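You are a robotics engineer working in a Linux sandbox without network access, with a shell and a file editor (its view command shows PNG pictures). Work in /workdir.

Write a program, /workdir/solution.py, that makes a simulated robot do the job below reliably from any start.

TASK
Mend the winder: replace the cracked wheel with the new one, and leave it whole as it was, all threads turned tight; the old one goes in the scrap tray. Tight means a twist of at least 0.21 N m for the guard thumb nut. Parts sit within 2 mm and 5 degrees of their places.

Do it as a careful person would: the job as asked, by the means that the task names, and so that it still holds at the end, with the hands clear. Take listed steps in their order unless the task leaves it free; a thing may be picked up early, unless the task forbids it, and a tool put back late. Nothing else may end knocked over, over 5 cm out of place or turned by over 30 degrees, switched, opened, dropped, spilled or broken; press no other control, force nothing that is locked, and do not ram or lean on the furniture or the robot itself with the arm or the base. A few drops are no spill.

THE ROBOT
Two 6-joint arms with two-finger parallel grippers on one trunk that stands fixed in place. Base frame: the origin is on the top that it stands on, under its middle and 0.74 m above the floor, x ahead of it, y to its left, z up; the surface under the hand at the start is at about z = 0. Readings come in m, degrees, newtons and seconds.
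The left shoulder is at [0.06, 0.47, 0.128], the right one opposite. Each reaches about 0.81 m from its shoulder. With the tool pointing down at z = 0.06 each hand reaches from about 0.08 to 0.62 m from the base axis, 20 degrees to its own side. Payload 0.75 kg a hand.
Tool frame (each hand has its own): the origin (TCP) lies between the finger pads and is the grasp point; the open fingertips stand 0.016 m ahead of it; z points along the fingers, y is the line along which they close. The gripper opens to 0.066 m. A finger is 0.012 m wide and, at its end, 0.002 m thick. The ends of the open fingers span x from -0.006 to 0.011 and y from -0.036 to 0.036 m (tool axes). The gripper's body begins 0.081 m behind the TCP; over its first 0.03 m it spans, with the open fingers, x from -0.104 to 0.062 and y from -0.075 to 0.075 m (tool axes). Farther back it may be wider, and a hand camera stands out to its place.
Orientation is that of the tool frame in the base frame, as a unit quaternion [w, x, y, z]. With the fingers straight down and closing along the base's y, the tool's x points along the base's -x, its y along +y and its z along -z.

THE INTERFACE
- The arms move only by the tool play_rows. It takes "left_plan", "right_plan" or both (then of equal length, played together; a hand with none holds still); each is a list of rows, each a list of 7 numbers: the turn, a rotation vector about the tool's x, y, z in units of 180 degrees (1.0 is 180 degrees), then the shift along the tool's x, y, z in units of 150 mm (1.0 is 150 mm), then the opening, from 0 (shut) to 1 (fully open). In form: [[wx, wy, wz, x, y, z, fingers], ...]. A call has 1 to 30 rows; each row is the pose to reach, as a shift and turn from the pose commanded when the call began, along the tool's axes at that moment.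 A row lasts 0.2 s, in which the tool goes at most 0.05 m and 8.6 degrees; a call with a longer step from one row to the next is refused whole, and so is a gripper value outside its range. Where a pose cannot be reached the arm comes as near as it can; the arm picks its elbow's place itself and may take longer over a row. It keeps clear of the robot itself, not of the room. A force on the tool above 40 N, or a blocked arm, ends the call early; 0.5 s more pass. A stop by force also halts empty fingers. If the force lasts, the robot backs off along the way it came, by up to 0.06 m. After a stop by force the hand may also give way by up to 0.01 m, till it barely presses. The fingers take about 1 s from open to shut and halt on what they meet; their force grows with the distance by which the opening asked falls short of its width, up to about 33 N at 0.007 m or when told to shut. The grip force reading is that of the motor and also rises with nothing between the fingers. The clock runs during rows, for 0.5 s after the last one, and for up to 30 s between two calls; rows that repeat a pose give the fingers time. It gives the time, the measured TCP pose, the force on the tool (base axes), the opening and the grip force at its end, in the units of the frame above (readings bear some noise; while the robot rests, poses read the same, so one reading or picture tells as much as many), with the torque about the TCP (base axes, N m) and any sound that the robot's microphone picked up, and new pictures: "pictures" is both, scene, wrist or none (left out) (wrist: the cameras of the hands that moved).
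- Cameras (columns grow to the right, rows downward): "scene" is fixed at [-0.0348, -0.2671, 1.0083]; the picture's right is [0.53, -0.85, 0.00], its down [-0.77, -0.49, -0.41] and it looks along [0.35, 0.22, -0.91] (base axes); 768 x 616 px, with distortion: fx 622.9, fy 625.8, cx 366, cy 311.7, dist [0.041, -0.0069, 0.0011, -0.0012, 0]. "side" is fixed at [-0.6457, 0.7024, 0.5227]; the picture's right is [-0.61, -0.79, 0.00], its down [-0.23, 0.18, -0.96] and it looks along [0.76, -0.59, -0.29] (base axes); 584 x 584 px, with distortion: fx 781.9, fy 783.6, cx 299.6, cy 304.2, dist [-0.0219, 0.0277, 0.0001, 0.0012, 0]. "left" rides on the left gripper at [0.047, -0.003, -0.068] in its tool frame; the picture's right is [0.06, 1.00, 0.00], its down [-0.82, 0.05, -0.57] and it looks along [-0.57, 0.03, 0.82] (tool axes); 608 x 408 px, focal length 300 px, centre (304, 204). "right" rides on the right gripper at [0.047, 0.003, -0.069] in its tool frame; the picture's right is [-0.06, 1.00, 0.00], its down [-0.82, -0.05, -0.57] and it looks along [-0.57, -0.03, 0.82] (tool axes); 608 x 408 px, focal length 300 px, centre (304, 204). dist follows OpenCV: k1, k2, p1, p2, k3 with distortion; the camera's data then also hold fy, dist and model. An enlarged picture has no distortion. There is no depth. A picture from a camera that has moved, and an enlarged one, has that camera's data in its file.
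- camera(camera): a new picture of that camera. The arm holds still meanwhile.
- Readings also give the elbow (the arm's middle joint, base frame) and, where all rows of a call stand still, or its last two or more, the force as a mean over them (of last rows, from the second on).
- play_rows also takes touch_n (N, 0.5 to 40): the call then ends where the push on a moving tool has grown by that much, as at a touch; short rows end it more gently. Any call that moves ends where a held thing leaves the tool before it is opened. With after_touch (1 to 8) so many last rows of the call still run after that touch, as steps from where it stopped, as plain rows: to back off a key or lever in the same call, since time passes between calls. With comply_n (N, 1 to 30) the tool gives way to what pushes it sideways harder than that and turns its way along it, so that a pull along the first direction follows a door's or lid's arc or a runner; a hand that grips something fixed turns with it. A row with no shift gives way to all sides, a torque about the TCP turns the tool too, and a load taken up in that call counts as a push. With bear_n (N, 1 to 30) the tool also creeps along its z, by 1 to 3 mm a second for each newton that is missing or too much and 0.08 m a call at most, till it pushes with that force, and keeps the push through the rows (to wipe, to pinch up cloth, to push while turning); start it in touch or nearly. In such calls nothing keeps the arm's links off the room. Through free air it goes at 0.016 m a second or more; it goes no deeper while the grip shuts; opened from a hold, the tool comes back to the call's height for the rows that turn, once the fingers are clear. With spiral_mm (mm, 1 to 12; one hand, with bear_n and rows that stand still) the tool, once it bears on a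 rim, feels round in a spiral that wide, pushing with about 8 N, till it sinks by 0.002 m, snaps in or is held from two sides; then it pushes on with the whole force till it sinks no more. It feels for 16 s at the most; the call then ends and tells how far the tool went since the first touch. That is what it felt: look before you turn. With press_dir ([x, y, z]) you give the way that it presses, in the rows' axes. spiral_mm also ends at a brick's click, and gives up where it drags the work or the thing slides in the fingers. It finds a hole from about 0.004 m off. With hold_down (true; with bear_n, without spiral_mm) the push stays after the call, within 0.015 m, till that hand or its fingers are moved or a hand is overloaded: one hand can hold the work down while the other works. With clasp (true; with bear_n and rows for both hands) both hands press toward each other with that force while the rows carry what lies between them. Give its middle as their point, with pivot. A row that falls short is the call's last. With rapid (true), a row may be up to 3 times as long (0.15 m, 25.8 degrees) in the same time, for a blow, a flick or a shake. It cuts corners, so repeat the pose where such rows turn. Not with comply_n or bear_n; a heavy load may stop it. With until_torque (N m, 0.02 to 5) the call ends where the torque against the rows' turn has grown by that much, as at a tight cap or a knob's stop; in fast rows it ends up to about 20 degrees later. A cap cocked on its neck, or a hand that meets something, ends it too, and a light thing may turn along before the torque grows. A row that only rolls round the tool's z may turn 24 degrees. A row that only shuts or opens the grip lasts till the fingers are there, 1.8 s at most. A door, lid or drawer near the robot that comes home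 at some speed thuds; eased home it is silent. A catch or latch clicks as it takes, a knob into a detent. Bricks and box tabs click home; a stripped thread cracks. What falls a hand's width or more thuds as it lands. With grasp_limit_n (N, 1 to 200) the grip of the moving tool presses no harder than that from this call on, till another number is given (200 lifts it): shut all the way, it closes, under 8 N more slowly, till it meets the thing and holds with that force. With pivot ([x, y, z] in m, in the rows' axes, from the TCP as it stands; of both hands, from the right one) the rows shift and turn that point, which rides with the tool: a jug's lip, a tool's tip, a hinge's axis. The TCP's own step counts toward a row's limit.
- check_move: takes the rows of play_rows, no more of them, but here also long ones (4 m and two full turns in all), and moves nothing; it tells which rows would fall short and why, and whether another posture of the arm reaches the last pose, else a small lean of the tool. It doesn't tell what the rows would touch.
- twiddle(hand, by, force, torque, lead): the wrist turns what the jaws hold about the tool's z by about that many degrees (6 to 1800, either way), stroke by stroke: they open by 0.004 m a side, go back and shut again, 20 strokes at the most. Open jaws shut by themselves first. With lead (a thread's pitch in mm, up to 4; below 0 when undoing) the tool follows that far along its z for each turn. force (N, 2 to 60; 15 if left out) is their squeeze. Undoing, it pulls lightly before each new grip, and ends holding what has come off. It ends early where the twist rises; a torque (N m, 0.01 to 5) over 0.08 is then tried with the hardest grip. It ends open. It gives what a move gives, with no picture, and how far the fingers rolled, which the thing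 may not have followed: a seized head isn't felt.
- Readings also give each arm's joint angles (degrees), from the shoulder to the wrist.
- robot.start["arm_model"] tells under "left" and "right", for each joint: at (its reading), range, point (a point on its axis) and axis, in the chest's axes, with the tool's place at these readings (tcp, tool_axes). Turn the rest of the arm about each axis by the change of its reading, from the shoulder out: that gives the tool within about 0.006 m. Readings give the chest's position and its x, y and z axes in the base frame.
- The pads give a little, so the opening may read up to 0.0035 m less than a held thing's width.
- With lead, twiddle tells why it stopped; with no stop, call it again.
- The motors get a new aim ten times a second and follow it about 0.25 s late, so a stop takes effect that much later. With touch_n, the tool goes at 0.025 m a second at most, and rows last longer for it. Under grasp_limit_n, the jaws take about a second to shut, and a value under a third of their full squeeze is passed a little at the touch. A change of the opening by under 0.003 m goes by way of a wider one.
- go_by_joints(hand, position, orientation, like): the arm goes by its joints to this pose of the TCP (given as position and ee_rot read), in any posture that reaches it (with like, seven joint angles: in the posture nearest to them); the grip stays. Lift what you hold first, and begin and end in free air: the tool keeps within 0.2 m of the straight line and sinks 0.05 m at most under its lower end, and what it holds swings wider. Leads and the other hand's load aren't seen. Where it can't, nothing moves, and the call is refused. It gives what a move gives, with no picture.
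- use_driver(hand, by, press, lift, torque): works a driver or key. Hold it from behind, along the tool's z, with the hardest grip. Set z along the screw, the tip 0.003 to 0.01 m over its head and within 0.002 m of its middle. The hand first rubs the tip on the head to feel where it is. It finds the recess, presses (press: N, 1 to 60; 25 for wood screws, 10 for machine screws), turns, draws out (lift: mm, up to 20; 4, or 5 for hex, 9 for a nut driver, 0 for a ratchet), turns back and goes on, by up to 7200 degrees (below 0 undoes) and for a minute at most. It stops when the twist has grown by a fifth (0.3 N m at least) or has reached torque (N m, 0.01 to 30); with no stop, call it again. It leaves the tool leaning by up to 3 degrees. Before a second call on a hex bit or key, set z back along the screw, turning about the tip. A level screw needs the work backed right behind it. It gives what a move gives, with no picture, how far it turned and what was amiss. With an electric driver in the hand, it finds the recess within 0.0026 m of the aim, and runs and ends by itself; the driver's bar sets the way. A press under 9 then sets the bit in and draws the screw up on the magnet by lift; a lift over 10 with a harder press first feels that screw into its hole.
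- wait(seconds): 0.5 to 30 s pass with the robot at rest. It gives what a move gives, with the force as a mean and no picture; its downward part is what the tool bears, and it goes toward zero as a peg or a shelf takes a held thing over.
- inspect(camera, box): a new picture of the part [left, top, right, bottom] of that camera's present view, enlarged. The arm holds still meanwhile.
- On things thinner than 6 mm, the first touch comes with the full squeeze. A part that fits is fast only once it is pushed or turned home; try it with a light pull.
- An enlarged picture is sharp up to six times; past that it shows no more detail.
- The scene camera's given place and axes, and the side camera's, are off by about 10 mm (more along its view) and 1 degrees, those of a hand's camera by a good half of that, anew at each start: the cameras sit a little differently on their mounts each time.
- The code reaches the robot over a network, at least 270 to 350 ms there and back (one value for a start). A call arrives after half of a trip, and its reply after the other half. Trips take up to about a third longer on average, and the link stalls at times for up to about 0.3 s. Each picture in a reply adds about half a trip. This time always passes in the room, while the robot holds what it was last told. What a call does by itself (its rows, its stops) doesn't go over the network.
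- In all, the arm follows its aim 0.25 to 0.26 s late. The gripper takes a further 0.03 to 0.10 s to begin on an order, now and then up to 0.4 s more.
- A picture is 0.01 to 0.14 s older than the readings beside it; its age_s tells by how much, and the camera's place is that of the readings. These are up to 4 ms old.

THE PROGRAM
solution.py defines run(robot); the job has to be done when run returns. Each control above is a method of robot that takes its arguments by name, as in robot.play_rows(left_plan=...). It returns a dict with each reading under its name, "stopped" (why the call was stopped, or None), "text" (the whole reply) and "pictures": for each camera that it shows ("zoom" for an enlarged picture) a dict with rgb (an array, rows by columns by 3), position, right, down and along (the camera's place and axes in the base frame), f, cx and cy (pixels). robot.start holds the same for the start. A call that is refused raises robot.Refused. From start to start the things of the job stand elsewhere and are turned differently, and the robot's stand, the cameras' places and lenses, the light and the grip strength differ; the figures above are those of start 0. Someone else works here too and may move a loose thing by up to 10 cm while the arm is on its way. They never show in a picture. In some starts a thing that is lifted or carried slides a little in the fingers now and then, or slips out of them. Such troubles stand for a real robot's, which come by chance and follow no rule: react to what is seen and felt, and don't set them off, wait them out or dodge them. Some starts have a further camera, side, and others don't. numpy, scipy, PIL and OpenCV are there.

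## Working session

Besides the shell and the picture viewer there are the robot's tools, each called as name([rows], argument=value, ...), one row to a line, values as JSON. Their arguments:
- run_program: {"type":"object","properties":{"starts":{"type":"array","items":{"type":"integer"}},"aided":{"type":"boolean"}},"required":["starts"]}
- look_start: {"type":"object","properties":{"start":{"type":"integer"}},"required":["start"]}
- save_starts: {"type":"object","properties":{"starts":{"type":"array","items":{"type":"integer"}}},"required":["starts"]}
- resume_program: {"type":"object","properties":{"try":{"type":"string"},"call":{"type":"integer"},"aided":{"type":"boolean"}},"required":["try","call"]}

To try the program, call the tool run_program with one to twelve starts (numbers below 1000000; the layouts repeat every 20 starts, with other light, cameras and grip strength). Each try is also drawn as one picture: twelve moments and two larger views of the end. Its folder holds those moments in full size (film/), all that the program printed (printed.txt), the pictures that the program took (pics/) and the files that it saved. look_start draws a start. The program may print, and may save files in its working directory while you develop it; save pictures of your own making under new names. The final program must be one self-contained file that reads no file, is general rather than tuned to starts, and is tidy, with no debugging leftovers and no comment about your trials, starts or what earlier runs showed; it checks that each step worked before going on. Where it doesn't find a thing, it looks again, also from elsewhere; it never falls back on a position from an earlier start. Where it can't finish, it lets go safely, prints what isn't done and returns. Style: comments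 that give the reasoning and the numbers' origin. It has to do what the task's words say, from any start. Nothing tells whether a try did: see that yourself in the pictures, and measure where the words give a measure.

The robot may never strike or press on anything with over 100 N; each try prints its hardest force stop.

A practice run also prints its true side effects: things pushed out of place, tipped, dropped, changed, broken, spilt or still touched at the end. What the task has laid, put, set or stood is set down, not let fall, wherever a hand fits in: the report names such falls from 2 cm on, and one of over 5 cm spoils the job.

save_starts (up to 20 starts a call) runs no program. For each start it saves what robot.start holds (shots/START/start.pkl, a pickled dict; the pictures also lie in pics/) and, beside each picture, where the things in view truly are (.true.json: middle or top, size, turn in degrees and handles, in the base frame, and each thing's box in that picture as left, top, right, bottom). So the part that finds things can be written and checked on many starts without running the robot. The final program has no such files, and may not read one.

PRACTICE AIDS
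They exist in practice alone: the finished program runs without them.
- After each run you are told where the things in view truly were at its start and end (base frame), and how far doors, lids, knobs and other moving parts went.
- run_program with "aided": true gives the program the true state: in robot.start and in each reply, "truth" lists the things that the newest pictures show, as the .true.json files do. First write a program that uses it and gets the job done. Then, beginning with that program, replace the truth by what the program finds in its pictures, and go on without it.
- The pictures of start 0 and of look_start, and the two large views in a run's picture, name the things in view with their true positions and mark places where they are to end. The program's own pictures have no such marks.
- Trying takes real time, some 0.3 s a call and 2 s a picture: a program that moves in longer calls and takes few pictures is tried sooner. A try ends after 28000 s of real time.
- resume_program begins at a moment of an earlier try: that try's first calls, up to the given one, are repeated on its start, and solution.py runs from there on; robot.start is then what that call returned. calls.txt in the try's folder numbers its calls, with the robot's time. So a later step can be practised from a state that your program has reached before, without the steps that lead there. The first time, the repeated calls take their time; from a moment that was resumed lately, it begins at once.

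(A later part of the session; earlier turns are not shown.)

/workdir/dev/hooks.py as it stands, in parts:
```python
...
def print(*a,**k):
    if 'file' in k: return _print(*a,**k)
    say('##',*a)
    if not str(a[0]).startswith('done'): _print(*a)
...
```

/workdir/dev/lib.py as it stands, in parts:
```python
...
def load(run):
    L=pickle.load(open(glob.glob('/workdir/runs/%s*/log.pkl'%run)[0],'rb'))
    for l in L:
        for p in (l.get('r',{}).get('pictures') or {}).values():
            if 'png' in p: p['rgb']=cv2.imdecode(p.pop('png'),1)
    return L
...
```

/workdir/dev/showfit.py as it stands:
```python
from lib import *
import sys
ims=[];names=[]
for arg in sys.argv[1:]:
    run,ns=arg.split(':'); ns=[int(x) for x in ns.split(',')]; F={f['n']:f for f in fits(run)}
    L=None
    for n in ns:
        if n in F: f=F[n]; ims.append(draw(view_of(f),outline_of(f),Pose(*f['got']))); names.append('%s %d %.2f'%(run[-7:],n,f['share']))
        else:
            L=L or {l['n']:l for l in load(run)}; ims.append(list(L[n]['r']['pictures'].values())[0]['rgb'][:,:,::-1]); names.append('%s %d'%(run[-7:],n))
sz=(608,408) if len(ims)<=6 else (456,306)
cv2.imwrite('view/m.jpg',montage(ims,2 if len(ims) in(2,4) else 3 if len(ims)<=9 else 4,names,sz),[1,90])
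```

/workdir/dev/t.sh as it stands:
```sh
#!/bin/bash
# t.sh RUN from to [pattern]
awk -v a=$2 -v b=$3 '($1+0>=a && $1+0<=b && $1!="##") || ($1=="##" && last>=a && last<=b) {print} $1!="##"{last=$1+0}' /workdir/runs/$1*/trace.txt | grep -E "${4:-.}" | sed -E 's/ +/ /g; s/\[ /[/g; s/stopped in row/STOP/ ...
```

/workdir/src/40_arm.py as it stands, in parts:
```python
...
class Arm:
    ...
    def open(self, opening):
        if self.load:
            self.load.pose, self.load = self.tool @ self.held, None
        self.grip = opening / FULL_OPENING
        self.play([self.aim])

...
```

run_program(starts=[171,172,173,174,175,176,177,178,179,180,181,182], aided=true)

```text
start 171: the program ran to its end; ended at 576 s after 403 calls; force stops 0; side effects: none; picture: runs/028_start171/film.png
truly, at the start (base frame, m): new wheel middle [0.234, 0.3, 0.007], turned -132.0 degrees; wheel guard middle [0.245, -0.02, 0.059], turned -90.0 degrees; guard thumb nut middle [0.245, -0.02, 0.079], turned -90.0 degrees; scrap tray top [0.225, -0.26, 0.004], turned -90.0 degrees; leaflet middle [0.512, 0.096, 0.133], turned -95.0 degrees; scrap tray middle [0.225, -0.26, 0.013], turned -90.0 degrees
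truly, at the end (base frame, m): new wheel middle [0.245, -0.02, 0.058], turned -172.0 degrees; wheel guard middle [0.245, -0.02, 0.059], turned -149.0 degrees; guard thumb nut middle [0.245, -0.02, 0.079], turned 113.0 degrees; cracked wheel middle [0.224, -0.258, 0.011], turned -61.0 degrees; scrap tray top [0.225, -0.26, 0.004], turned -90.0 degrees; flask cup middle [0.565, -0.56, 0.232], turned -90.0 degrees; scrap tray middle [0.225, -0.26, 0.013], turned -90.0 degrees; vacuum flask middle [0.565, -0.56, 0.127], turned -90.0 degrees; calculator middle [0.515, 0.52, 0.01], turned -100.0 degrees
the nut bears 0.45 N m
real s 435

start 172: the program ran to its end; ended at 638 s after 447 calls; force stops 0; side effects: none; picture: runs/028_start172/film.png
truly, at the start (base frame, m): new wheel middle [0.371, 0.009, 0.007], turned -52.0 degrees; wheel guard middle [0.295, 0.08, 0.059], turned -90.0 degrees; guard thumb nut middle [0.295, 0.08, 0.079], turned -90.0 degrees; scrap tray top [0.275, -0.16, 0.004], turned -90.0 degrees; leaflet middle [0.543, 0.099, 0.133], turned -81.0 degrees; scrap tray middle [0.275, -0.16, 0.013], turned -90.0 degrees
truly, at the end (base frame, m): wheel guard middle [0.295, 0.08, 0.059], turned 170.0 degrees; guard thumb nut middle [0.295, 0.08, 0.079], turned -107.0 degrees; cracked wheel middle [0.271, -0.157, 0.011], turned -148.0 degrees; scrap tray top [0.275, -0.16, 0.004], turned -90.0 degrees; flask cup middle [0.615, -0.46, 0.232], turned -90.0 degrees; vacuum flask middle [0.615, -0.46, 0.127], turned -90.0 degrees; scrap tray middle [0.275, -0.16, 0.013], turned -90.0 degrees
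the nut bears 0.34 N m
real s 472

start 173: the program ran to its end; ended at 611 s after 430 calls; force stops 0; side effects: none; picture: runs/028_start173/film.png
truly, at the start (base frame, m): new wheel middle [0.182, 0.314, 0.007], turned 111.0 degrees; wheel guard middle [0.195, 0.03, 0.059], turned -90.0 degrees; guard thumb nut middle [0.195, 0.03, 0.079], turned -90.0 degrees; scrap tray top [0.175, -0.21, 0.004], turned -90.0 degrees; leaflet middle [0.404, 0.014, 0.133], turned -79.0 degrees; scrap tray middle [0.175, -0.21, 0.013], turned -90.0 degrees; calculator middle [0.465, 0.57, 0.01], turned -100.0 degrees
truly, at the end (base frame, m): new wheel middle [0.195, 0.03, 0.058], turned 121.0 degrees; wheel guard middle [0.195, 0.031, 0.059], turned -55.0 degrees; guard thumb nut middle [0.195, 0.03, 0.079], turned -73.0 degrees; cracked wheel middle [0.175, -0.21, 0.011], turned -65.0 degrees; scrap tray top [0.175, -0.21, 0.004], turned -90.0 degrees; flask cup middle [0.515, -0.51, 0.232], turned -90.0 degrees; vacuum flask middle [0.515, -0.51, 0.127], turned -90.0 degrees; calculator middle [0.465, 0.57, 0.01], turned -100.0 degrees; scrap tray middle [0.175, -0.21, 0.013], turned -90.0 degrees
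the nut bears 0.36 N m
real s 467

start 174: the program ran to its end; ended at 614 s after 435 calls; force stops 0; side effects: none; picture: runs/028_start174/film.png
truly, at the start (base frame, m): new wheel middle [0.125, 0.104, 0.007], turned -17.0 degrees; wheel guard middle [0.245, -0.07, 0.059], turned -90.0 degrees; guard thumb nut middle [0.245, -0.07, 0.079], turned -90.0 degrees; scrap tray top [0.225, -0.31, 0.004], turned -90.0 degrees; scrap tray middle [0.225, -0.31, 0.013], turned -90.0 degrees; calculator middle [0.515, 0.47, 0.01], turned -100.0 degrees; leaflet middle [0.484, 0.017, 0.133], turned -86.0 degrees
truly, at the end (base frame, m): new wheel middle [0.245, -0.07, 0.058], turned -34.0 degrees; wheel guard middle [0.245, -0.071, 0.059], turned -136.0 degrees; guard thumb nut middle [0.245, -0.07, 0.079], turned 114.0 degrees; cracked wheel middle [0.222, -0.311, 0.011], turned -57.0 degrees; scrap tray top [0.225, -0.31, 0.004], turned -90.0 degrees; flask cup middle [0.565, -0.61, 0.232], turned -90.0 degrees; scrap tray middle [0.225, -0.31, 0.013], turned -90.0 degrees; vacuum flask middle [0.565, -0.61, 0.127], turned -90.0 degrees; calculator middle [0.515, 0.47, 0.01], turned -100.0 degrees
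the nut bears 0.34 N m
real s 474

start 175: the program ran to its end; ended at 508 s after 358 calls; force stops 0; side effects: none; picture: runs/028_start175/film.png
truly, at the start (base frame, m): new wheel middle [0.15, 0.278, 0.007], turned -144.0 degrees; wheel guard middle [0.145, 0.08, 0.059], turned -90.0 degrees; guard thumb nut middle [0.145, 0.08, 0.079], turned -90.0 degrees; scrap tray top [0.125, -0.16, 0.004], turned -90.0 degrees; flask cup middle [0.465, -0.46, 0.232], turned -90.0 degrees; vacuum flask middle [0.465, -0.46, 0.127], turned -90.0 degrees; leaflet middle [0.373, 0.154, 0.133], turned -85.0 degrees; calculator middle [0.415, 0.62, 0.01], turned -100.0 degrees
truly, at the end (base frame, m): new wheel middle [0.15, 0.278, 0.007], turned -144.0 degrees; wheel guard middle [0.145, 0.081, 0.082], turned -77.0 degrees; guard thumb nut middle [0.038, 0.14, 0.008], turned 27.0 degrees; cracked wheel middle [0.145, 0.08, 0.058], turned -90.0 degrees; scrap tray top [0.125, -0.16, 0.004], turned -90.0 degrees; flask cup middle [0.465, -0.46, 0.232], turned -90.0 degrees; vacuum flask middle [0.465, -0.46, 0.127], turned -90.0 degrees; leaflet middle [0.373, 0.154, 0.133], turned -85.0 degrees; scrap tray middle [0.125, -0.16, 0.013], turned -90.0 degrees
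the guard slipped out of the fingers; trying again
stopped, as the guard can't be grasped. Not done: take off the guard; put the cracked wheel in the tray; fit the new wheel; fit the guard; screw the nut on tight; look it all over
real s 491

start 176: the program ran to its end; ended at 681 s after 474 calls; force stops 0; side effects: none; picture: runs/028_start176/film.png
truly, at the start (base frame, m): new wheel middle [0.072, 0.254, 0.007], turned -90.0 degrees; wheel guard middle [0.145, 0.08, 0.059], turned -90.0 degrees; guard thumb nut middle [0.145, 0.08, 0.079], turned -90.0 degrees; scrap tray top [0.125, -0.16, 0.004], turned -90.0 degrees; flask cup middle [0.465, -0.46, 0.232], turned -90.0 degrees; vacuum flask middle [0.465, -0.46, 0.127], turned -90.0 degrees; calculator middle [0.415, 0.62, 0.01], turned -100.0 degrees; leaflet middle [0.376, 0.089, 0.133], turned -89.0 degrees
truly, at the end (base frame, m): new wheel middle [0.145, 0.08, 0.058], turned -150.0 degrees; wheel guard middle [0.144, 0.08, 0.059], turned -111.0 degrees; guard thumb nut middle [0.145, 0.08, 0.079], turned -51.0 degrees; cracked wheel middle [0.124, -0.158, 0.011], turned 151.0 degrees; scrap tray top [0.125, -0.16, 0.004], turned -90.0 degrees; flask cup middle [0.465, -0.46, 0.232], turned -90.0 degrees; vacuum flask middle [0.465, -0.46, 0.127], turned -90.0 degrees; calculator middle [0.415, 0.62, 0.01], turned -100.0 degrees; scrap tray middle [0.125, -0.16, 0.013], turned -90.0 degrees; leaflet middle [0.376, 0.089, 0.133], turned -89.0 degrees
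the nut bears 0.35 N m
real s 503

start 177: the program ran to its end; ended at 566 s after 401 calls; force stops 0; side effects: none; picture: runs/028_start177/film.png
truly, at the start (base frame, m): new wheel middle [0.289, 0.222, 0.007], turned -102.0 degrees; wheel guard middle [0.195, -0.02, 0.059], turned -90.0 degrees; guard thumb nut middle [0.195, -0.02, 0.079], turned -90.0 degrees; scrap tray top [0.175, -0.26, 0.004], turned -90.0 degrees; leaflet middle [0.371, -0.069, 0.133], turned -85.0 degrees; scrap tray middle [0.175, -0.26, 0.013], turned -90.0 degrees; flask cup middle [0.515, -0.56, 0.232], turned -90.0 degrees
truly, at the end (base frame, m): new wheel middle [0.195, -0.02, 0.058], turned -119.0 degrees; wheel guard middle [0.195, -0.02, 0.059], turned -116.0 degrees; guard thumb nut middle [0.195, -0.02, 0.079], turned -175.0 degrees; cracked wheel middle [0.178, -0.261, 0.011], turned -60.0 degrees; scrap tray top [0.175, -0.26, 0.004], turned -90.0 degrees; flask cup middle [0.515, -0.56, 0.232], turned -90.0 degrees; vacuum flask middle [0.515, -0.56, 0.127], turned -90.0 degrees; scrap tray middle [0.175, -0.26, 0.013], turned -90.0 degrees; leaflet middle [0.371, -0.069, 0.133], turned -85.0 degrees
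the nut bears 0.33 N m
real s 439

start 178: the program ran to its end; ended at 803 s after 541 calls; force stops 1, the hardest at 44 N; side effects: none; picture: runs/028_start178/film.png
truly, at the start (base frame, m): new wheel middle [0.162, 0.35, 0.007], turned 40.0 degrees; wheel guard middle [0.145, 0.08, 0.059], turned -90.0 degrees; guard thumb nut middle [0.145, 0.08, 0.079], turned -90.0 degrees; scrap tray top [0.125, -0.16, 0.004], turned -90.0 degrees; flask cup middle [0.465, -0.46, 0.232], turned -90.0 degrees; vacuum flask middle [0.465, -0.46, 0.127], turned -90.0 degrees; leaflet middle [0.354, 0.205, 0.133], turned -79.0 degrees; calculator middle [0.415, 0.62, 0.01], turned -100.0 degrees
truly, at the end (base frame, m): new wheel middle [0.145, 0.08, 0.058], turned 58.0 degrees; wheel guard middle [0.145, 0.08, 0.059], turned -179.0 degrees; guard thumb nut middle [0.145, 0.08, 0.079], turned -85.0 degrees; cracked wheel middle [0.122, -0.162, 0.011], turned -57.0 degrees; scrap tray top [0.123, -0.162, 0.004], turned -90.0 degrees; flask cup middle [0.465, -0.46, 0.232], turned -90.0 degrees; vacuum flask middle [0.465, -0.46, 0.127], turned -90.0 degrees; leaflet middle [0.354, 0.205, 0.133], turned -79.0 degrees; calculator middle [0.415, 0.62, 0.01], turned -100.0 degrees; scrap tray middle [0.123, -0.162, 0.013], turned -90.0 degrees
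the right hand is caught on something; trying again
the thumb nut slipped out of the fingers; trying again
the nut bears 0.36 N m
real s 629

start 179: the program ran to its end; ended at 619 s after 425 calls; force stops 0; side effects: none; picture: runs/028_start179/film.png
truly, at the start (base frame, m): new wheel middle [0.136, 0.145, 0.007], turned -34.0 degrees; wheel guard middle [0.195, -0.02, 0.059], turned -90.0 degrees; guard thumb nut middle [0.195, -0.02, 0.079], turned -90.0 degrees; scrap tray top [0.175, -0.26, 0.004], turned -90.0 degrees; leaflet middle [0.436, 0.078, 0.133], turned -92.0 degrees; scrap tray middle [0.175, -0.26, 0.013], turned -90.0 degrees; flask cup middle [0.515, -0.56, 0.232], turned -90.0 degrees
truly, at the end (base frame, m): new wheel middle [0.195, -0.02, 0.058], turned -70.0 degrees; wheel guard middle [0.195, -0.02, 0.059], turned 159.0 degrees; guard thumb nut middle [0.195, -0.02, 0.079], turned 83.0 degrees; cracked wheel middle [0.173, -0.261, 0.011], turned -57.0 degrees; scrap tray top [0.175, -0.26, 0.004], turned -90.0 degrees; flask cup middle [0.515, -0.56, 0.232], turned -90.0 degrees; vacuum flask middle [0.515, -0.56, 0.127], turned -90.0 degrees; scrap tray middle [0.175, -0.26, 0.013], turned -90.0 degrees
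the nut bears 0.33 N m
real s 464

start 180: the program ran to its end; ended at 626 s after 443 calls; force stops 0; side effects: none; picture: runs/028_start180/film.png
truly, at the start (base frame, m): new wheel middle [0.298, 0.292, 0.007], turned 17.0 degrees; wheel guard middle [0.295, 0.08, 0.059], turned -90.0 degrees; guard thumb nut middle [0.295, 0.08, 0.079], turned -90.0 degrees; scrap tray top [0.275, -0.16, 0.004], turned -90.0 degrees; scrap tray middle [0.275, -0.16, 0.013], turned -90.0 degrees; leaflet middle [0.547, 0.097, 0.133], turned -87.0 degrees; calculator middle [0.565, 0.62, 0.01], turned -100.0 degrees
truly, at the end (base frame, m): new wheel middle [0.295, 0.08, 0.058], turned 16.0 degrees; wheel guard middle [0.296, 0.08, 0.059], turned 162.0 degrees; guard thumb nut middle [0.295, 0.08, 0.079], turned -77.0 degrees; cracked wheel middle [0.274, -0.16, 0.011], turned -110.0 degrees; scrap tray top [0.275, -0.16, 0.004], turned -90.0 degrees; flask cup middle [0.615, -0.46, 0.232], turned -90.0 degrees; vacuum flask middle [0.615, -0.46, 0.127], turned -90.0 degrees; scrap tray middle [0.275, -0.16, 0.013], turned -90.0 degrees; calculator middle [0.565, 0.62, 0.01], turned -100.0 degrees
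the nut bears 0.40 N m
real s 469

start 181: the program ran to its end; ended at 695 s after 465 calls; force stops 0; side effects: none; picture: runs/028_start181/film.png
truly, at the start (base frame, m): new wheel middle [0.414, 0.244, 0.007], turned 178.0 degrees; wheel guard middle [0.295, -0.02, 0.059], turned -90.0 degrees; guard thumb nut middle [0.295, -0.02, 0.079], turned -90.0 degrees; scrap tray top [0.275, -0.26, 0.004], turned -90.0 degrees; leaflet middle [0.473, -0.075, 0.133], turned -84.0 degrees; scrap tray middle [0.275, -0.26, 0.013], turned -90.0 degrees
truly, at the end (base frame, m): new wheel middle [0.295, -0.02, 0.058], turned 159.0 degrees; wheel guard middle [0.294, -0.02, 0.059], turned -138.0 degrees; guard thumb nut middle [0.295, -0.02, 0.079], turned 101.0 degrees; cracked wheel middle [0.274, -0.259, 0.011], turned -61.0 degrees; scrap tray top [0.275, -0.26, 0.004], turned -90.0 degrees; scrap tray middle [0.275, -0.26, 0.013], turned -90.0 degrees; flask cup middle [0.615, -0.56, 0.232], turned -90.0 degrees; vacuum flask middle [0.615, -0.56, 0.127], turned -90.0 degrees; calculator middle [0.565, 0.52, 0.01], turned -100.0 degrees
447 right hand out of reach, approached as far as the arm can: row 1 (row 1: the arm can't take that pose from this posture;
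the nut bears 0.35 N m
real s 508

start 182: the program ran to its end; ended at 605 s after 422 calls; force stops 0; side effects: none; picture: runs/028_start182/film.png
truly, at the start (base frame, m): new wheel middle [0.214, 0.273, 0.007], turned 100.0 degrees; wheel guard middle [0.195, 0.08, 0.059], turned -90.0 degrees; guard thumb nut middle [0.195, 0.08, 0.079], turned -90.0 degrees; scrap tray top [0.175, -0.16, 0.004], turned -90.0 degrees; leaflet middle [0.463, 0.128, 0.133], turned -86.0 degrees; scrap tray middle [0.175, -0.16, 0.013], turned -90.0 degrees
truly, at the end (base frame, m): new wheel middle [0.195, 0.08, 0.058], turned 109.0 degrees; wheel guard middle [0.195, 0.079, 0.059], turned 172.0 degrees; guard thumb nut middle [0.195, 0.08, 0.079], turned -60.0 degrees; cracked wheel middle [0.174, -0.159, 0.011], turned -61.0 degrees; scrap tray top [0.175, -0.16, 0.004], turned -90.0 degrees; flask cup middle [0.515, -0.46, 0.232], turned -90.0 degrees; vacuum flask middle [0.515, -0.46, 0.127], turned -90.0 degrees; calculator middle [0.465, 0.62, 0.01], turned -100.0 degrees; scrap tray middle [0.175, -0.16, 0.013], turned -90.0 degrees; leaflet middle [0.463, 0.128, 0.133], turned -86.0 degrees
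the nut bears 0.34 N m
real s 454
```

```bash
cd /workdir && n=$(grep -B1 "guard slipped" runs/028_start175/trace.txt | head -1 | awk '{print $1}'); echo $n; dev/t.sh 028_start175 $((n-8)) $((n+45)) . 200; python3 - <<'EOF'
import pickle
L=pickle.load(open('/workdir/runs/028_start175/log.pkl','rb'))
for l in L[::-1]:
    t=[t for t in l['r'].get('truth') or [] if t['name']=='wheel guard']
    if t: print(l['n'],t); break
EOF
```

```text
122
 114 fit see>confirm>make_out guard share 0.98 moved [-0.1 -0.3 0.2] [0.1 0.1 0. ] at [0.1 0. 72.3] tilt 0.2 ERR [0.1 0. 0.3] truetilt 0
 115 l 175 grasp>lower>nudge 2 p 0.8 -0.4 88.2 lag -1 1 -4 F 0.8 -0.8 2.9 M -0.02 o 65.8 
 116 l 176 grasp>lower>nudge 2 p 0.6 1.0 82.2 lag -2 1 -5 F 0.7 -1.1 2.3 M 0.02 o 65.8 
 117 l 178 grasp>lower>nudge 2 p 0.6 -0.5 76.5 lag -3 0 -5 F 0.2 -1.6 2.2 M -0.01 o 65.8 
 118 l 178 grasp>lower>nudge 1 p 0.4 -0.1 74.1 lag -3 1 -6 F 0.7 -1.1 2.1 M 0.02 o 65.8 
 119 fit grasp>see>sight winder_outline share 1.00 moved [-0.1 -0.1 0.2] [-0.2 0.1 0. ] 
 120 fit see>confirm>make_out guard share 0.95 moved [-0. -0.2 0.1] [0.3 -0.2 0. ] at [0.1 -0.2 72.4] tilt 0.3 ERR [0.1 -0.2 0.4] truetilt 0
 121 l 182 grasp>shut_on>open 1 p 0.6 0.3 73.3 lag -4 1 -6 F 0.3 1.7 6.7 M 0.02 o 56.7 
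 122 l 184 lift>rise>go 7 p 1.7 3.6 131.9 lag -4 0 -5 F 1.0 0.2 0.2 M 0.0 o 0.2 STOP 7 the held thing left the tool; the commanded pose is now the measured one
## the guard slipped out of the fingers; trying again
 123 l 186 bring>back_off>open 1 p 1.7 3.6 132.0 lag 0 0 0 F 0.5 0.1 -0.6 M 0.01 o 37.8 
 124 l 188 back_off>rise>go 3 p 1.4 5.2 152.5 lag 0 0 0 F 0.0 -0.1 -3.9 M -0.01 o 37.8 
 126 l 194 park>travel>go 29 p 94.1 366.6 305.7 lag 0 -2 9 F -1.1 -0.3 -4.6 M 0.0 o 37.8 
 127 scan find>find_part>candidates [0.95]
 127 scan find>find_part>candidates [0.93, 0.43, 0.37, 0.36, 0.31]
 127 scan find>find_part>candidates [0.93, 0.41, 0.36, 0.35, 0.31]
 128 fit find_part>confirm>make_out guard share 0.38 moved [-0.2 -0. -0.2] [-0.1 0. -0. ] at [-0.2 -0. 93.8] tilt 0.1 ERR [-0.2 -1. -1.2] truetilt 25
 128 fit find_part>confirm>make_out guard share 0.35 moved [0.2 -0.7 1.8] [-0.1 0.1 -0. ] at [0.2 -0.7 95.8] tilt 0.1 ERR [0.2 -1.7 0.8] truetilt 25
 129 fit find_part>confirm>make_out guard share 0.02 moved [0.4 2.4 0.7] [0.1 -0. 0. ] at [16.5 -7.5 91.2] tilt 0.1 ERR [16.5 -8.5 -3.8] truetilt 25
 129 fit find_part>confirm>make_out guard share 0.02 moved [0.4 2.4 0.7] [0. -0. 0.] at [16.5 -7.5 91.2] tilt 0.0 ERR [16.5 -8.5 -3.8] truetilt 25
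 130 fit find_part>confirm>make_out guard share 0.02 moved [-3.8 3.6 1.4] [0.1 0.1 0. ] at [-9.7 -14.4 91.9] tilt 0.2 ERR [-9.7 -15.4 -3.1] truetilt 25
 130 fit find_part>confirm>make_out guard share 0.35 moved [2.9 16.9 4.8] [0.2 -0. -0. ] at [-3.1 -1.1 95.3] tilt 0.2 ERR [-3.1 -2.1 0.3] truetilt 25
 131 fit find_part>confirm>make_out guard share 0.02 moved [0.4 2.4 0.7] [0.1 -0. 0. ] at [16.5 -7.5 91.2] tilt 0.1 ERR [16.5 -8.5 -3.8] truetilt 25
 131 fit find_part>confirm>make_out guard share 0.02 moved [0.4 2.4 0.7] [0. -0. 0.] at [16.5 -7.5 91.2] tilt 0.0 ERR [16.5 -8.5 -3.8] truetilt 25
 132 fit find_part>confirm>make_out guard share 0.02 moved [1.9 -2.8 -1. ] [-0.1 -0.1 -0. ] at [-14.1 -12.9 89.5] tilt 0.1 ERR [-14.1 -13.9 -5.5] truetilt 25
 132 fit find_part>confirm>make_out guard share 0.02 moved [3.1 -3.9 -1.4] [-0. -0. -0.] at [-12.9 -14. 89.1] tilt 0.0 ERR [-12.9 -15. -5.9] truetilt 25
 133 scan find>find_part>candidates []
 133 scan find>find_part>candidates [1.0, 0.86, 0.73, 0.72, 0.53, 0.51]
 134 l 204 search>lookouts>go 7 p 83.9 197.2 328.1 lag 2 -2 4 F -1.8 3.4 -4.7 M -0.01 o 37.8 
 135 scan find>find_part>candidates [0.54]
 135 scan find>find_part>candidates [0.98, 0.57, 0.45, 0.42, 0.39, 0.37]
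 136 fit find_part>confirm>make_out guard share 0.02 moved [-1.6 -3.9 3.5] [-0.4 0.2 -0. ] at [-1.6 -3.9 77.5] tilt 0.4 ERR [-1.6 -4.9 -17.5] truetilt 25
 136 fit find_part>confirm>make_out guard share 0.77 moved [8.8 -8.5 6.2] [-0.6 -0.4 0. ] at [8.8 -8.5 80.2] tilt 0.7 ERR [8.8 -9.5 -14.8] truetilt 25
 137 l 208 bring>pick>open 1 p 84.2 196.7 328.3 lag 2 -2 2 F -1.4 1.4 -3.6 M -0.04 o 66.3 
 140 l 214 pick>travel>go 22 p 9.2 -5.7 132.4 lag 2 -2 2 F -1.4 5.8 -2.0 M 0.01 o 66.3 
 141 fit pick>see>sight winder_outline share 0.92 moved [1.3 0.1 -0.8] [0.1 -0.3 0.4] 
 142 fit see>confirm>make_out guard share 0.38 moved [-4.9 5.4 5. ] [1.1 0.8 -0. ] at [3.9 -3.2 85.1] tilt 1.4 ERR [3.9 -4.2 -9.9] truetilt 25
 142 fit see>confirm>make_out guard share 0.54 moved [-7.2 9.4 11.6] [-0.1 -0.7 -0. ] at [1.6 0.9 91.8] tilt 0.7 ERR [1.6 -0.1 -3.2] truetilt 25
 143 scan see>find_part>candidates [1.0]
 143 scan see>find_part>candidates [1.0, 0.47, 0.42, 0.41, 0.35, 0.34]
 144 fit find_part>confirm>make_out guard share 0.47 moved [-0. 4.2 5.1] [-0.4 -0.4 -0. ] at [-0. 4.2 93.1] tilt 0.6 ERR [-0. 3.2 -1.9] truetilt 25
 144 fit find_part>confirm>make_out guard share 0.41 moved [0. 3.9 6.3] [-0.1 -0.8 -0. ] at [0. 3.9 94.3] tilt 0.8 ERR [0. 2.9 -0.7] truetilt 25
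 145 fit find_part>confirm>make_out guard share 0.07 moved [1.2 -1.4 0.5] [-0. -0. 0.] at [-18.9 28.5 73.7] tilt 0.1 ERR [-18.9 27.5 -21.3] truetilt 25
 145 fit find_part>confirm>make_out guard share 0.04 moved [2.9 -5.5 4. ] [-0.1 0. -0. ] at [-17.2 24.4 77.2] tilt 0.1 ERR [-17.2 23.4 -17.8] truetilt 25
 146 fit find_part>confirm>make_out guard share 0.06 moved [1. 3.1 -0.4] [0.1 -0. 0. ] at [6.9 35.1 72.8] tilt 0.1 ERR [6.9 34.1 -22.2] truetilt 25
 146 fit find_part>confirm>make_out guard share 0.06 moved [-1.5 3.6 -1.5] [0. 0. 0.] at [4.4 35.6 71.7] tilt 0.0 ERR [4.4 34.6 -23.3] truetilt 25
 147 fit find_part>confirm>make_out guard share 0.06 moved [-0.8 2. -1.8] [0.3 0.1 -0. ] at [-30.8 -18.1 71.4] tilt 0.3 ERR [-30.8 -19.1 -23.6] truetilt 25
 147 fit find_part>confirm>make_out guard share 0.04 moved [0.8 9.5 -3.9] [0.1 0.1 -0. ] at [-29.1 -10.6 69.3] tilt 0.1 ERR [-29.1 -11.6 -25.7] truetilt 25
 148 fit find_part>confirm>make_out guard share 0.02 moved [-1.2 -2.1 0.7] [-0.1 0. -0. ] at [38.8 -4. 73.9] tilt 0.1 ERR [38.8 -5. -21.1] truetilt 25
 148 fit find_part>confirm>make_out guard share 0.00 moved [0. 0. -0.] [0. -0. 0.] at [40. -1.9 73.2] tilt 0.0 ERR [40. -2.9 -21.8] truetilt 25
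 150 l 228 park>travel>go 30 p 95.5 366.3 305.1 lag 0 -3 0 F -2.0 0.8 -5.0 M -0.05 o 66.3 
 151 scan find>find_part>candidates [0.93]
 151 scan find>find_part>candidates [0.93, 0.43, 0.37, 0.37, 0.31]
 151 scan find>find_part>candidates [0.93, 0.41, 0.36, 0.36, 0.31]
 152 fit find_part>confirm>make_out guard share 0.38 moved [-0.1 -0.1 0.1] [-0.1 -0. -0. ] at [-0.1 -0.1 94.1] tilt 0.1 ERR [-0.1 -1.1 -0.9] truetilt 25
 152 fit find_part>confirm>make_out guard share 0.31 moved [0.2 -0.8 2.3] [-0.1 0. -0. ] at [0.2 -0.8 96.3] tilt 0.1 ERR [0.2 -1.8 1.3] truetilt 25
 153 fit find_part>confirm>make_out guard share 0.02 moved [0.4 2.4 0.7] [0.1 -0. 0. ] at [16.5 -7.5 91.2] tilt 0.1 ERR [16.5 -8.5 -3.8] truetilt 25
 153 fit find_part>confirm>make_out guard share 0.02 moved [0.4 2.4 0.7] [0. -0. 0.] at [16.5 -7.5 91.2] tilt 0.0 ERR [16.5 -8.5 -3.8] truetilt 25
 154 fit find_part>confirm>make_out guard share 0.02 moved [5.6 -0.8 -0.8] [-0. -0.1 -0. ] at [1.7 -18.8 89.7] tilt 0.1 ERR [1.7 -19.8 -5.3] truetilt 25
 154 fit find_part>confirm>make_out guard share 0.02 moved [-6.1 6.7 2.6] [0.1 0.1 -0. ] at [-10. -11.3 93.1] tilt 0.1 ERR [-10. -12.3 -1.9] truetilt 25
 155 fit find_part>confirm>make_out guard share 0.02 moved [0.2 1. 0.3] [0. -0. 0.] at [16.3 -9. 90.8] tilt 0.0 ERR [16.3 -10. -4.2] truetilt 25
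 155 fit find_part>confirm>make_out guard share 0.02 moved [0.4 2.4 0.7] [0. -0. 0.] at [16.5 -7.5 91.2] tilt 0.0 ERR [16.5 -8.5 -3.8] truetilt 25
 156 fit find_part>confirm>make_out guard share 0.02 moved [1.9 -2.8 -1. ] [-0.1 -0.1 -0. ] at [-14.1 -12.9 89.5] tilt 0.1 ERR [-14.1 -13.9 -5.5] truetilt 25
 156 fit find_part>confirm>make_out guard share 0.02 moved [3.1 -4. -1.4] [-0. -0. -0.] at [-12.9 -14. 89.1] tilt 0.0 ERR [-12.9 -15. -5.9] truetilt 25
 157 scan find>find_part>candidates []
 157 scan find>find_part>candidates [1.0, 0.86, 0.73, 0.71, 0.53, 0.52]
 158 l 237 search>lookouts>go 7 p 86.1 197.6 327.8 lag 1 -2 5 F -2.6 2.9 -5.4 M 0.03 o 66.3 
 159 scan find>find_part>candidates [0.79]
 159 scan find>find_part>candidates [0.94, 0.52, 0.5, 0.47, 0.39, 0.37]
 160 fit find_part>confirm>make_out guard share 0.40 moved [6.3 -3.3 1.1] [-0.4 -0. 0. ] at [6.3 -3.3 87.1] tilt 0.4 ERR [6.3 -4.3 -7.9] truetilt 25
 160 fit find_part>confirm>make_out guard share 0.53 moved [7.5 -4.3 2.9] [-0.3 -0.4 -0. ] at [7.5 -4.3 88.9] tilt 0.5 ERR [7.5 -5.3 -6.1] truetilt 25
 161 fit find_part>confirm>make_out guard share 0.02 moved [-2.7 -2.2 2.3] [-0.2 0.2 -0. ] at [1.3 15.8 92.8] tilt 0.3 ERR [1.3 14.8 -2.2] truetilt 25
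 161 fit find_part>confirm>make_out guard share 0.67 moved [5.8 -12.3 10. ] [-0.7 -0.3 -0. ] at [9.8 5.7 100.5] tilt 0.7 ERR [9.8 4.7 5.5] truetilt 25
 162 l 241 bring>pick>open 1 p 86.2 197.4 328.6 lag 0 -3 2 F -1.7 2.6 -3.1 M 0.02 o 66.3 
 165 l 247 pick>travel>go 21 p 9.2 8.5 152.3 lag 0 -3 1 F -1.8 6.1 -2.0 M -0.04 o 66.3 
 166 fit pick>see>sight winder_outline share 0.90 moved [0.1 -0.1 -0.5] [-0. -0.2 -0. ] 
 167 fit see>confirm>make_out guard share 0.57 moved [-8. 1.5 2.1] [-0.8 0.1 -0. ] at [1.8 7.1 102.6] tilt 0.8 ERR [1.8 6.1 7.6] truetilt 25
358 [{'name': 'wheel guard', 'centre': [0.145, 0.081, 0.082], 'size': [0.056, 0.056, 0.026], 'yaw': -77.0, 'tilt': 25, 'foot_top_z': [0.056, 0.108]}]
```

```bash
cd /workdir && cat dev/pics.py; python3 dev/showfit.py 028_start175:128,136,142,167
```

```text
from lib import *
import sys
ims=[];names=[]
for arg in sys.argv[1:]:
    run,ns=arg.split(':'); L={l['n']:l for l in load(run)}
    for n in map(int,ns.split(',')):
        ims.append(list(L[n]['r']['pictures'].values())[0]['rgb'][:,:,::-1]); names.append('%s %d'%(run[-7:],n))
sz=(608,408) if len(ims)<=6 else (456,306)
cv2.imwrite('view/m.jpg',montage(ims,2 if len(ims) in(2,4) else 3 if len(ims)<=9 else 4,names,sz),[1,90])
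```

View /workdir/view/m.jpg

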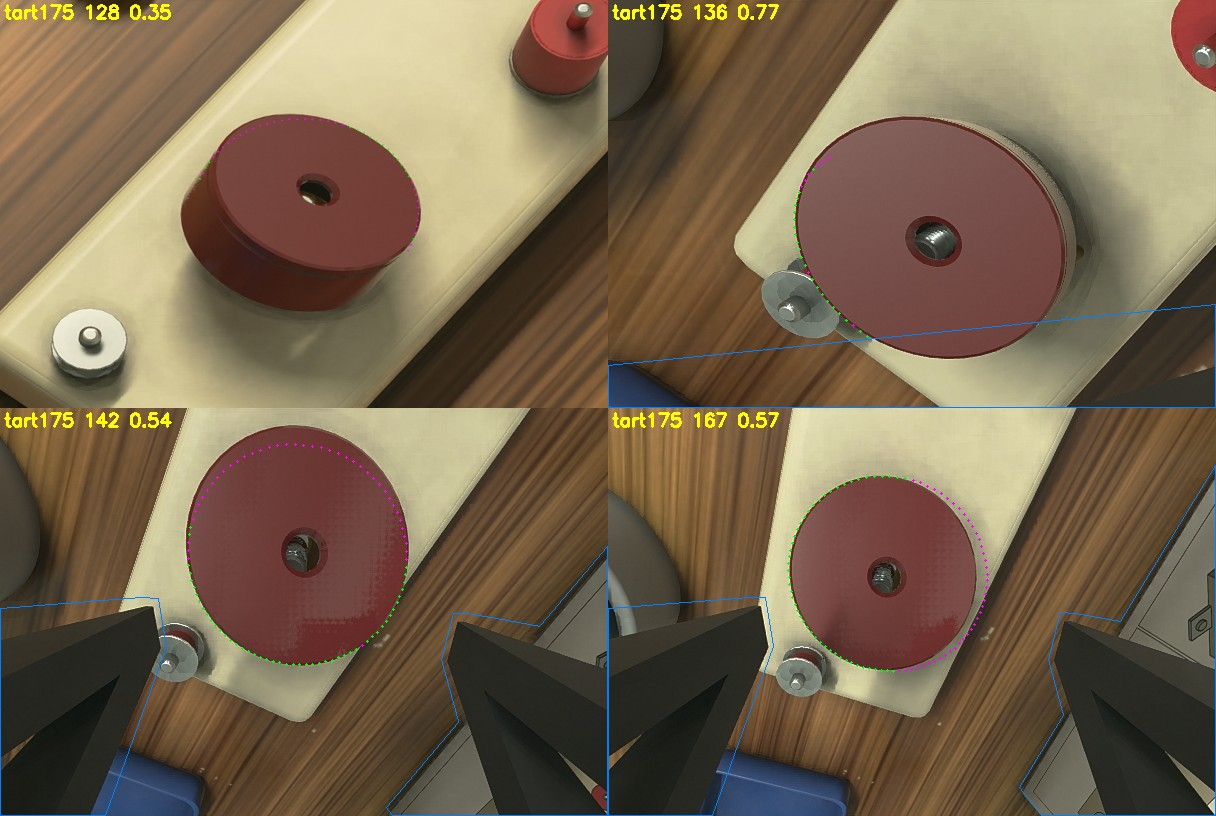

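```bash
cd /workdir && n=$(grep -B1 "is caught" runs/028_start178/trace.txt | head -1 | awk '{print $1}'); echo $n; dev/t.sh 028_start178 $((n-14)) $((n+4)) . 190; grep -n "STOP\|stopped in" runs/028_start178/trace.txt | grep -v "as much as was asked" | cut -c1-250 | head -5; dev/t.sh 028_start181 446 448 . 330; cat dev/drop2.py
```

```text
257
 243 r 368 grasp>travel>go 7 p -15.7 -245.1 62.8 lag -3 2 2 F 0.7 2.5 0.6 M 0.05 o 54.6 
 244 r 369 grasp>centre>nudge 1 p -18.9 -244.6 61.4 lag -4 1 0 F 1.4 5.0 -0.5 M 0.06 o 54.6 
 245 r 371 grasp>lower>nudge 2 p -20.2 -243.2 59.0 lag -4 1 2 F 0.0 0.4 1.0 M 0.05 o 54.6 
 246 r 372 grasp>lower>nudge 2 p -18.5 -244.3 55.2 lag -3 0 -2 F 0.3 0.8 2.5 M 0.04 o 54.6 
 247 r 373 grasp>lower>nudge 2 p -18.9 -244.4 48.0 lag -4 0 -4 F 1.0 0.0 2.0 M -0.04 o 54.6 
 248 r 374 grasp>lower>nudge 2 p -19.1 -244.2 43.0 lag -4 0 -3 F 0.6 0.5 2.9 M 0.06 o 54.6 
 249 r 376 grasp>lower>nudge 2 p -19.6 -244.6 35.7 lag -4 0 -4 F -0.3 -1.1 1.9 M 0.05 o 54.6 
 250 r 377 grasp>lower>nudge 1 p -19.7 -245.1 31.5 lag -4 0 -2 F 0.6 -1.3 2.3 M 0.02 o 54.6 
 251 fit see>confirm>make_out tumbled new wheel 0.45 at [-20. -242. 2.] t28 y124 ERR [-37. -512. -5.] true 0 130.0
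 252 r 379 grasp>centre>nudge 1 p -20.5 -244.0 31.1 lag -4 1 -3 F 0.7 -2.1 0.6 M 0.04 o 54.6 
 253 r 380 grasp>lower>nudge 2 p -20.2 -240.6 25.6 lag -4 2 -2 F 0.0 0.7 2.3 M -0.01 o 54.6 
 254 r 381 grasp>lower>nudge 2 p -19.3 -241.6 20.0 lag -4 0 -3 F 0.6 0.4 2.6 M -0.01 o 54.6 
 255 r 382 grasp>lower>nudge 2 p -19.8 -241.5 17.7 lag -5 0 -3 F -1.1 -5.0 14.5 M 0.03 o 54.2 
 256 r 384 grasp>lower>nudge 2 p -19.8 -241.1 17.5 lag -5 -1 -7 F -0.6 -8.4 33.4 M -0.06 o 54.1 
 257 r 385 grasp>lower>nudge 2 p -19.7 -240.7 17.9 lag -6 -2 -13 F 0.3 1.7 4.7 M 0.04 o 54.5 STOP 2 the force on the tool passed its limit at 44 N (the readings are from after the stop); the
## the right hand is caught on something; trying again
 258 r 386 bring>back_off>open 1 p -19.8 -240.9 18.0 lag 0 0 0 F 1.3 1.0 0.9 M 0.0 o 62.5 stops so far: 1, the hardest at 44 N
 259 r 388 back_off>rise>go 7 p -20.2 -242.6 83.8 lag 0 0 0 F 0.8 0.3 -3.4 M -0.05 o 62.5 stops so far: 1, the hardest at 44 N
 261 r 396 park>travel>go 29 p 121.9 -527.7 304.9 lag 0 2 6 F 1.2 1.0 -3.4 M -0.02 o 62.5 stops so far: 1, the hardest at 44 N
234: 257 r   385 grasp>lower>nudge 2 p -19.7 -240.7 17.9 lag -6 -2 -13 F 0.3 1.7 4.7 M 0.04 o 54.5 stopped in row 2 (right hand): the force on the tool passed its limit at 44 N (the readings are from after the stop); the commanded pose is now the me 
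394: 415 l   600 slip_on>travel>go 14 p 72.7 -8.3 125.3 lag 0 -4 11 F -1.5 5.0 -1.7 M 0.01 o 0.1 stopped in row 10 (left hand): the held thing left the tool; the commanded pose is now the measured one stops so far: 1, the hardest at 44 N
492: 520 l   770 screw_on>turn_nut>twist 14 p -1.4 0.8 92.7 lag -5 0 0 F 0.6 0.6 0.1 M 0.0 o 28.2 stopped in row 14 (left hand): the torque grew by the amount asked; the commanded pose is now the measured one stops so far: 1, the hardest at 44 N
 446 r 664 screw_on>turn_nut>twist 14 p 7.2 1.0 93.7 lag -4 2 -1 F 4.4 7.9 -1.5 M -0.45 o 27.3 STOP 4 the torque grew by the amount asked; the commanded pose is now the measured one
 447 r 666 screw_on>tighten>open 1 p 7.7 1.1 93.7 lag 0 0 0 F 2.0 3.5 1.8 M 0.01 o 43.0 right hand out of reach, approached as far as the arm can: row 1 (row 1: the arm can't take that pose from this posture; short by 0.0 m and 3.0 degrees)
 448 r 668 screw_on>tighten>twist 2 p 2.2 0.8 88.8 lag 0 0 0 F 4.1 8.1 0.8 M 0.0 o 43.0 

# practice only: drop the nut on purpose again and again, to try the recovery
RNG=np.random.default_rng(int(time.time()*1e6)%2**31); ROUNDS=4
def tell(tag,part):
    JOB.bench.camera.look(); t=SPY.truth.get(TRUE[part.name]); c=mm(np.array(t['centre'])-SPY.spindle).round().astype(int)
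    say('##',tag,c,t['tilt']); return '%s %s t%d%s'%(tag,c,t['tilt'],'' if t['n']>=SPY.n else ' stale')
def right_way_up(part):
    JOB.measure_load(); part.upside_down=SPY.truth.get(TRUE[part.name])['tilt']>90; LAID.append('U' if part.upside_down else 'ok'); return not part.upside_down
def drops(self):
    part=self.nut; self.survey(); self.bring(part,self.spindle,right_way_up)
    for k in range(ROUNDS):
        arm=self.arm; a=RNG.uniform(0,360); r=RNG.choice([RNG.uniform(0,0.02),RNG.uniform(0.02,0.05)]); n0=SPY.n; LAID.clear()
        p=self.over_spindle(RNG.uniform(0.125,0.14))+spin(a)@[r,0,0]
        if not arm.reaches(self.working_point(self.spindle())): p[1]+=0.08*np.sign(arm.shoulder[1])
        with suppress(Mishap):
            self.travel(Pose(p,self.tool_to_put(part,self.over_spindle(0.11)).R)); arm.load=None
            arm.grip=(2*part.radius+0.004)/FULL_OPENING; arm.shift(spin(a)@[0.006,0,0],step=0.004)
        arm.open(FULL_OPENING); SPY.wait(seconds=2)
        line=tell('fell',part)
        if SPY.truth[TRUE[part.name]]['centre'][2]<-0.05: _print(line); return
        try: self.bring(part,self.spindle,right_way_up if k<ROUNDS-1 else self.screw_on)
        except Trouble as e: _print(line,*LAID,'FAILED',n0); raise
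        _print(line,*LAID,n0,'+%d'%(SPY.n-n0))
LAID=[]
def turn_up(self,part,_l=Job.turn_up):
    _l(self,part); LAID.append(tell('laid',part).split()[-1])
Job.turn_up=turn_up
Job.steps=lambda self:[('drops',lambda: drops(self))]
```

```bash
cd /workdir && dev/t.sh 028_start178 195 242 "fit|scan|##" 170 | head -50;  dev/t.sh 028_start178 5 16 "fit|scan|##" 170 | tail -8; dev/t.sh 028_start178 262 275 "fit|scan|##" 170 | head -20
```

```text
 195 fit see>confirm>make_out cracked wheel share 0.73 moved [-1.4 -0.7 -0.3] [-0.6 -1.2 0. ] at [-23.1 -239.3 15. ] tilt 1.3 ERR [-2.1 0.7 -2.5] truetilt 0
## done: put the cracked wheel in the tray
 198 scan find>find_part>candidates []
 198 scan find>find_part>candidates [0.73, 0.47, 0.42, 0.37, 0.35, 0.33]
 198 scan find>find_part>candidates []
 199 fit find_part>confirm>make_out new wheel share 0.26 moved [0.8 -1.1 1. ] [0.3 0. 0. ] at [-26.7 -240.7 29. ] tilt 0.3 ERR [-43.7 -510.7 15.5] truetilt 0
 199 fit find_part>confirm>make_out new wheel share 0.27 moved [0.6 -1. 1.6] [0.2 -0. 0. ] at [-26.9 -240.7 29.6] tilt 0.2 ERR [-43.9 -510.7 16.1] truetilt 0
 200 fit find_part>confirm>make_out new wheel share 0.00 moved [0. 0. 0.] [0. 0. 0.] at [11.3 -46.2 60.2] tilt 0.0 ERR [-5.7 -316.2 46.7] truetilt 0
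 200 fit find_part>confirm>make_out new wheel share 0.00 moved [0. 0. 0.] [0. 0. 0.] at [11.3 -46.2 60.2] tilt 0.0 ERR [-5.7 -316.2 46.7] truetilt 0
 201 fit find_part>confirm>make_out new wheel share 0.00 moved [0. 0. 0.] [0. 0. 0.] at [-8.6 -37.9 60.2] tilt 0.0 ERR [-25.6 -307.9 46.7] truetilt 0
 201 fit find_part>confirm>make_out new wheel share 0.00 moved [0. 0. 0.] [0. 0. 0.] at [-8.6 -37.9 60.2] tilt 0.0 ERR [-25.6 -307.9 46.7] truetilt 0
 202 fit find_part>confirm>make_out new wheel share 0.05 moved [1.6 0. 0.5] [0. -0. 0.] at [27.1 -30.4 60.7] tilt 0.0 ERR [10.1 -300.4 47.2] truetilt 0
 202 fit find_part>confirm>make_out new wheel share 0.05 moved [1.6 -0.4 0.5] [0. -0. 0.] at [27.1 -30.7 60.7] tilt 0.0 ERR [10.1 -300.7 47.2] truetilt 0
 203 scan find>find_part>candidates []
 203 scan find>find_part>candidates [0.4, 0.32]
 204 fit find_part>confirm>make_out tumbled new wheel 0.69 at [-29. -241. 36.] t28 y134 ERR [-46. -511. 29.] true 0 130.0
 209 fit see>confirm>make_out tumbled new wheel 0.52 at [-19. -246. 8.] t34 y126 ERR [-36. -516. 1.] true 0 130.0
 214 fit see>confirm>make_out tumbled new wheel 0.51 at [-20. -243. 5.] t28 y130 ERR [-38. -513. -2.] true 0 130.0
 227 fit see>confirm>make_out tumbled new wheel 0.53 at [-30. -239. -4.] t28 y10 ERR [-48. -509. -11.] true 0 130.0
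 234 fit see>confirm>make_out tumbled new wheel 0.72 at [-23. -241. 11.] t28 y170 ERR [-40. -511. 4.] true 0 130.0
 239 fit see>confirm>make_out tumbled new wheel 0.55 at [-19. -244. 5.] t34 y128 ERR [-36. -514. -2.] true 0 130.0
 6 scan survey>find_part>candidates []
 6 scan survey>find_part>candidates []
 6 scan survey>find_part>candidates []
## done: see what stands where
 12 fit take_over>get_bearings>calibrate <lambda> share 0.82 moved [0.2 1.5 -0.5] [-0.1 0.5 0.5] 
 13 scan take_over>get_bearings>candidates [1.0]
 13 fit pick>take_over>get_bearings winder_outline share 0.76 moved [-1.5 3.9 0.7] [1.1 0.3 -2.3] 
 262 scan find>find_part>candidates []
 262 scan find>find_part>candidates [0.73, 0.46, 0.44, 0.38, 0.32, 0.32]
 262 scan find>find_part>candidates []
 263 fit find_part>confirm>make_out new wheel share 0.23 moved [1. -1.7 0.4] [0. -0.1 -0. ] at [-28.6 -243.3 28.4] tilt 0.1 ERR [-45.6 -513.3 14.9] truetilt 0
 263 fit find_part>confirm>make_out new wheel share 0.23 moved [0.9 -1.7 0.6] [0. -0. -0.] at [-28.6 -243.2 28.6] tilt 0.1 ERR [-45.6 -513.2 15.1] truetilt 0
 264 fit find_part>confirm>make_out new wheel share 0.00 moved [0. 0. 0.] [0. 0. 0.] at [19.4 -44.3 60.2] tilt 0.0 ERR [2.4 -314.3 46.7] truetilt 0
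 264 fit find_part>confirm>make_out new wheel share 0.05 moved [6.8 2.2 2.6] [0. -0.1 0. ] at [26.1 -42.1 62.8] tilt 0.1 ERR [9.1 -312.1 49.3] truetilt 0
 265 fit find_part>confirm>make_out new wheel share 0.00 moved [0. 0. 0.] [0. 0. 0.] at [-2.6 -40. 60.2] tilt 0.0 ERR [-19.6 -310. 46.7] truetilt 0
 265 fit find_part>confirm>make_out new wheel share 0.03 moved [0.4 10.3 1.8] [0.1 -0. 0. ] at [-2.2 -29.7 62. ] tilt 0.1 ERR [-19.2 -299.7 48.5] truetilt 0
 266 fit find_part>confirm>make_out new wheel share 0.00 moved [0. 0. 0.] [0. 0. 0.] at [-20.4 -29.7 60.2] tilt 0.0 ERR [-37.4 -299.7 46.7] truetilt 0
 266 fit find_part>confirm>make_out new wheel share 0.00 moved [0. 0. 0.] [0. 0. 0.] at [-20.4 -29.7 60.2] tilt 0.0 ERR [-37.4 -299.7 46.7] truetilt 0
 267 scan find>find_part>candidates []
 267 scan find>find_part>candidates [0.41, 0.33, 0.31]
 268 fit find_part>confirm>make_out tumbled new wheel none at [-36. -266. 24.] t0 y0 ERR [-53. -536. 16.] true 0 130.0
 269 fit find_part>confirm>make_out tumbled new wheel none at [283. 640. 20.] t0 y0 ERR [266. 370. 12.] true 0 130.0
 270 fit find_part>confirm>make_out tumbled new wheel none at [-56. -247. 24.] t0 y0 ERR [-73. -517. 16.] true 0 130.0
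 272 scan find>find_part>candidates []
 272 scan find>find_part>candidates []
 273 scan find>find_part>candidates []
 273 scan find>find_part>candidates [0.81, 0.54, 0.51, 0.49, 0.35, 0.32]
```

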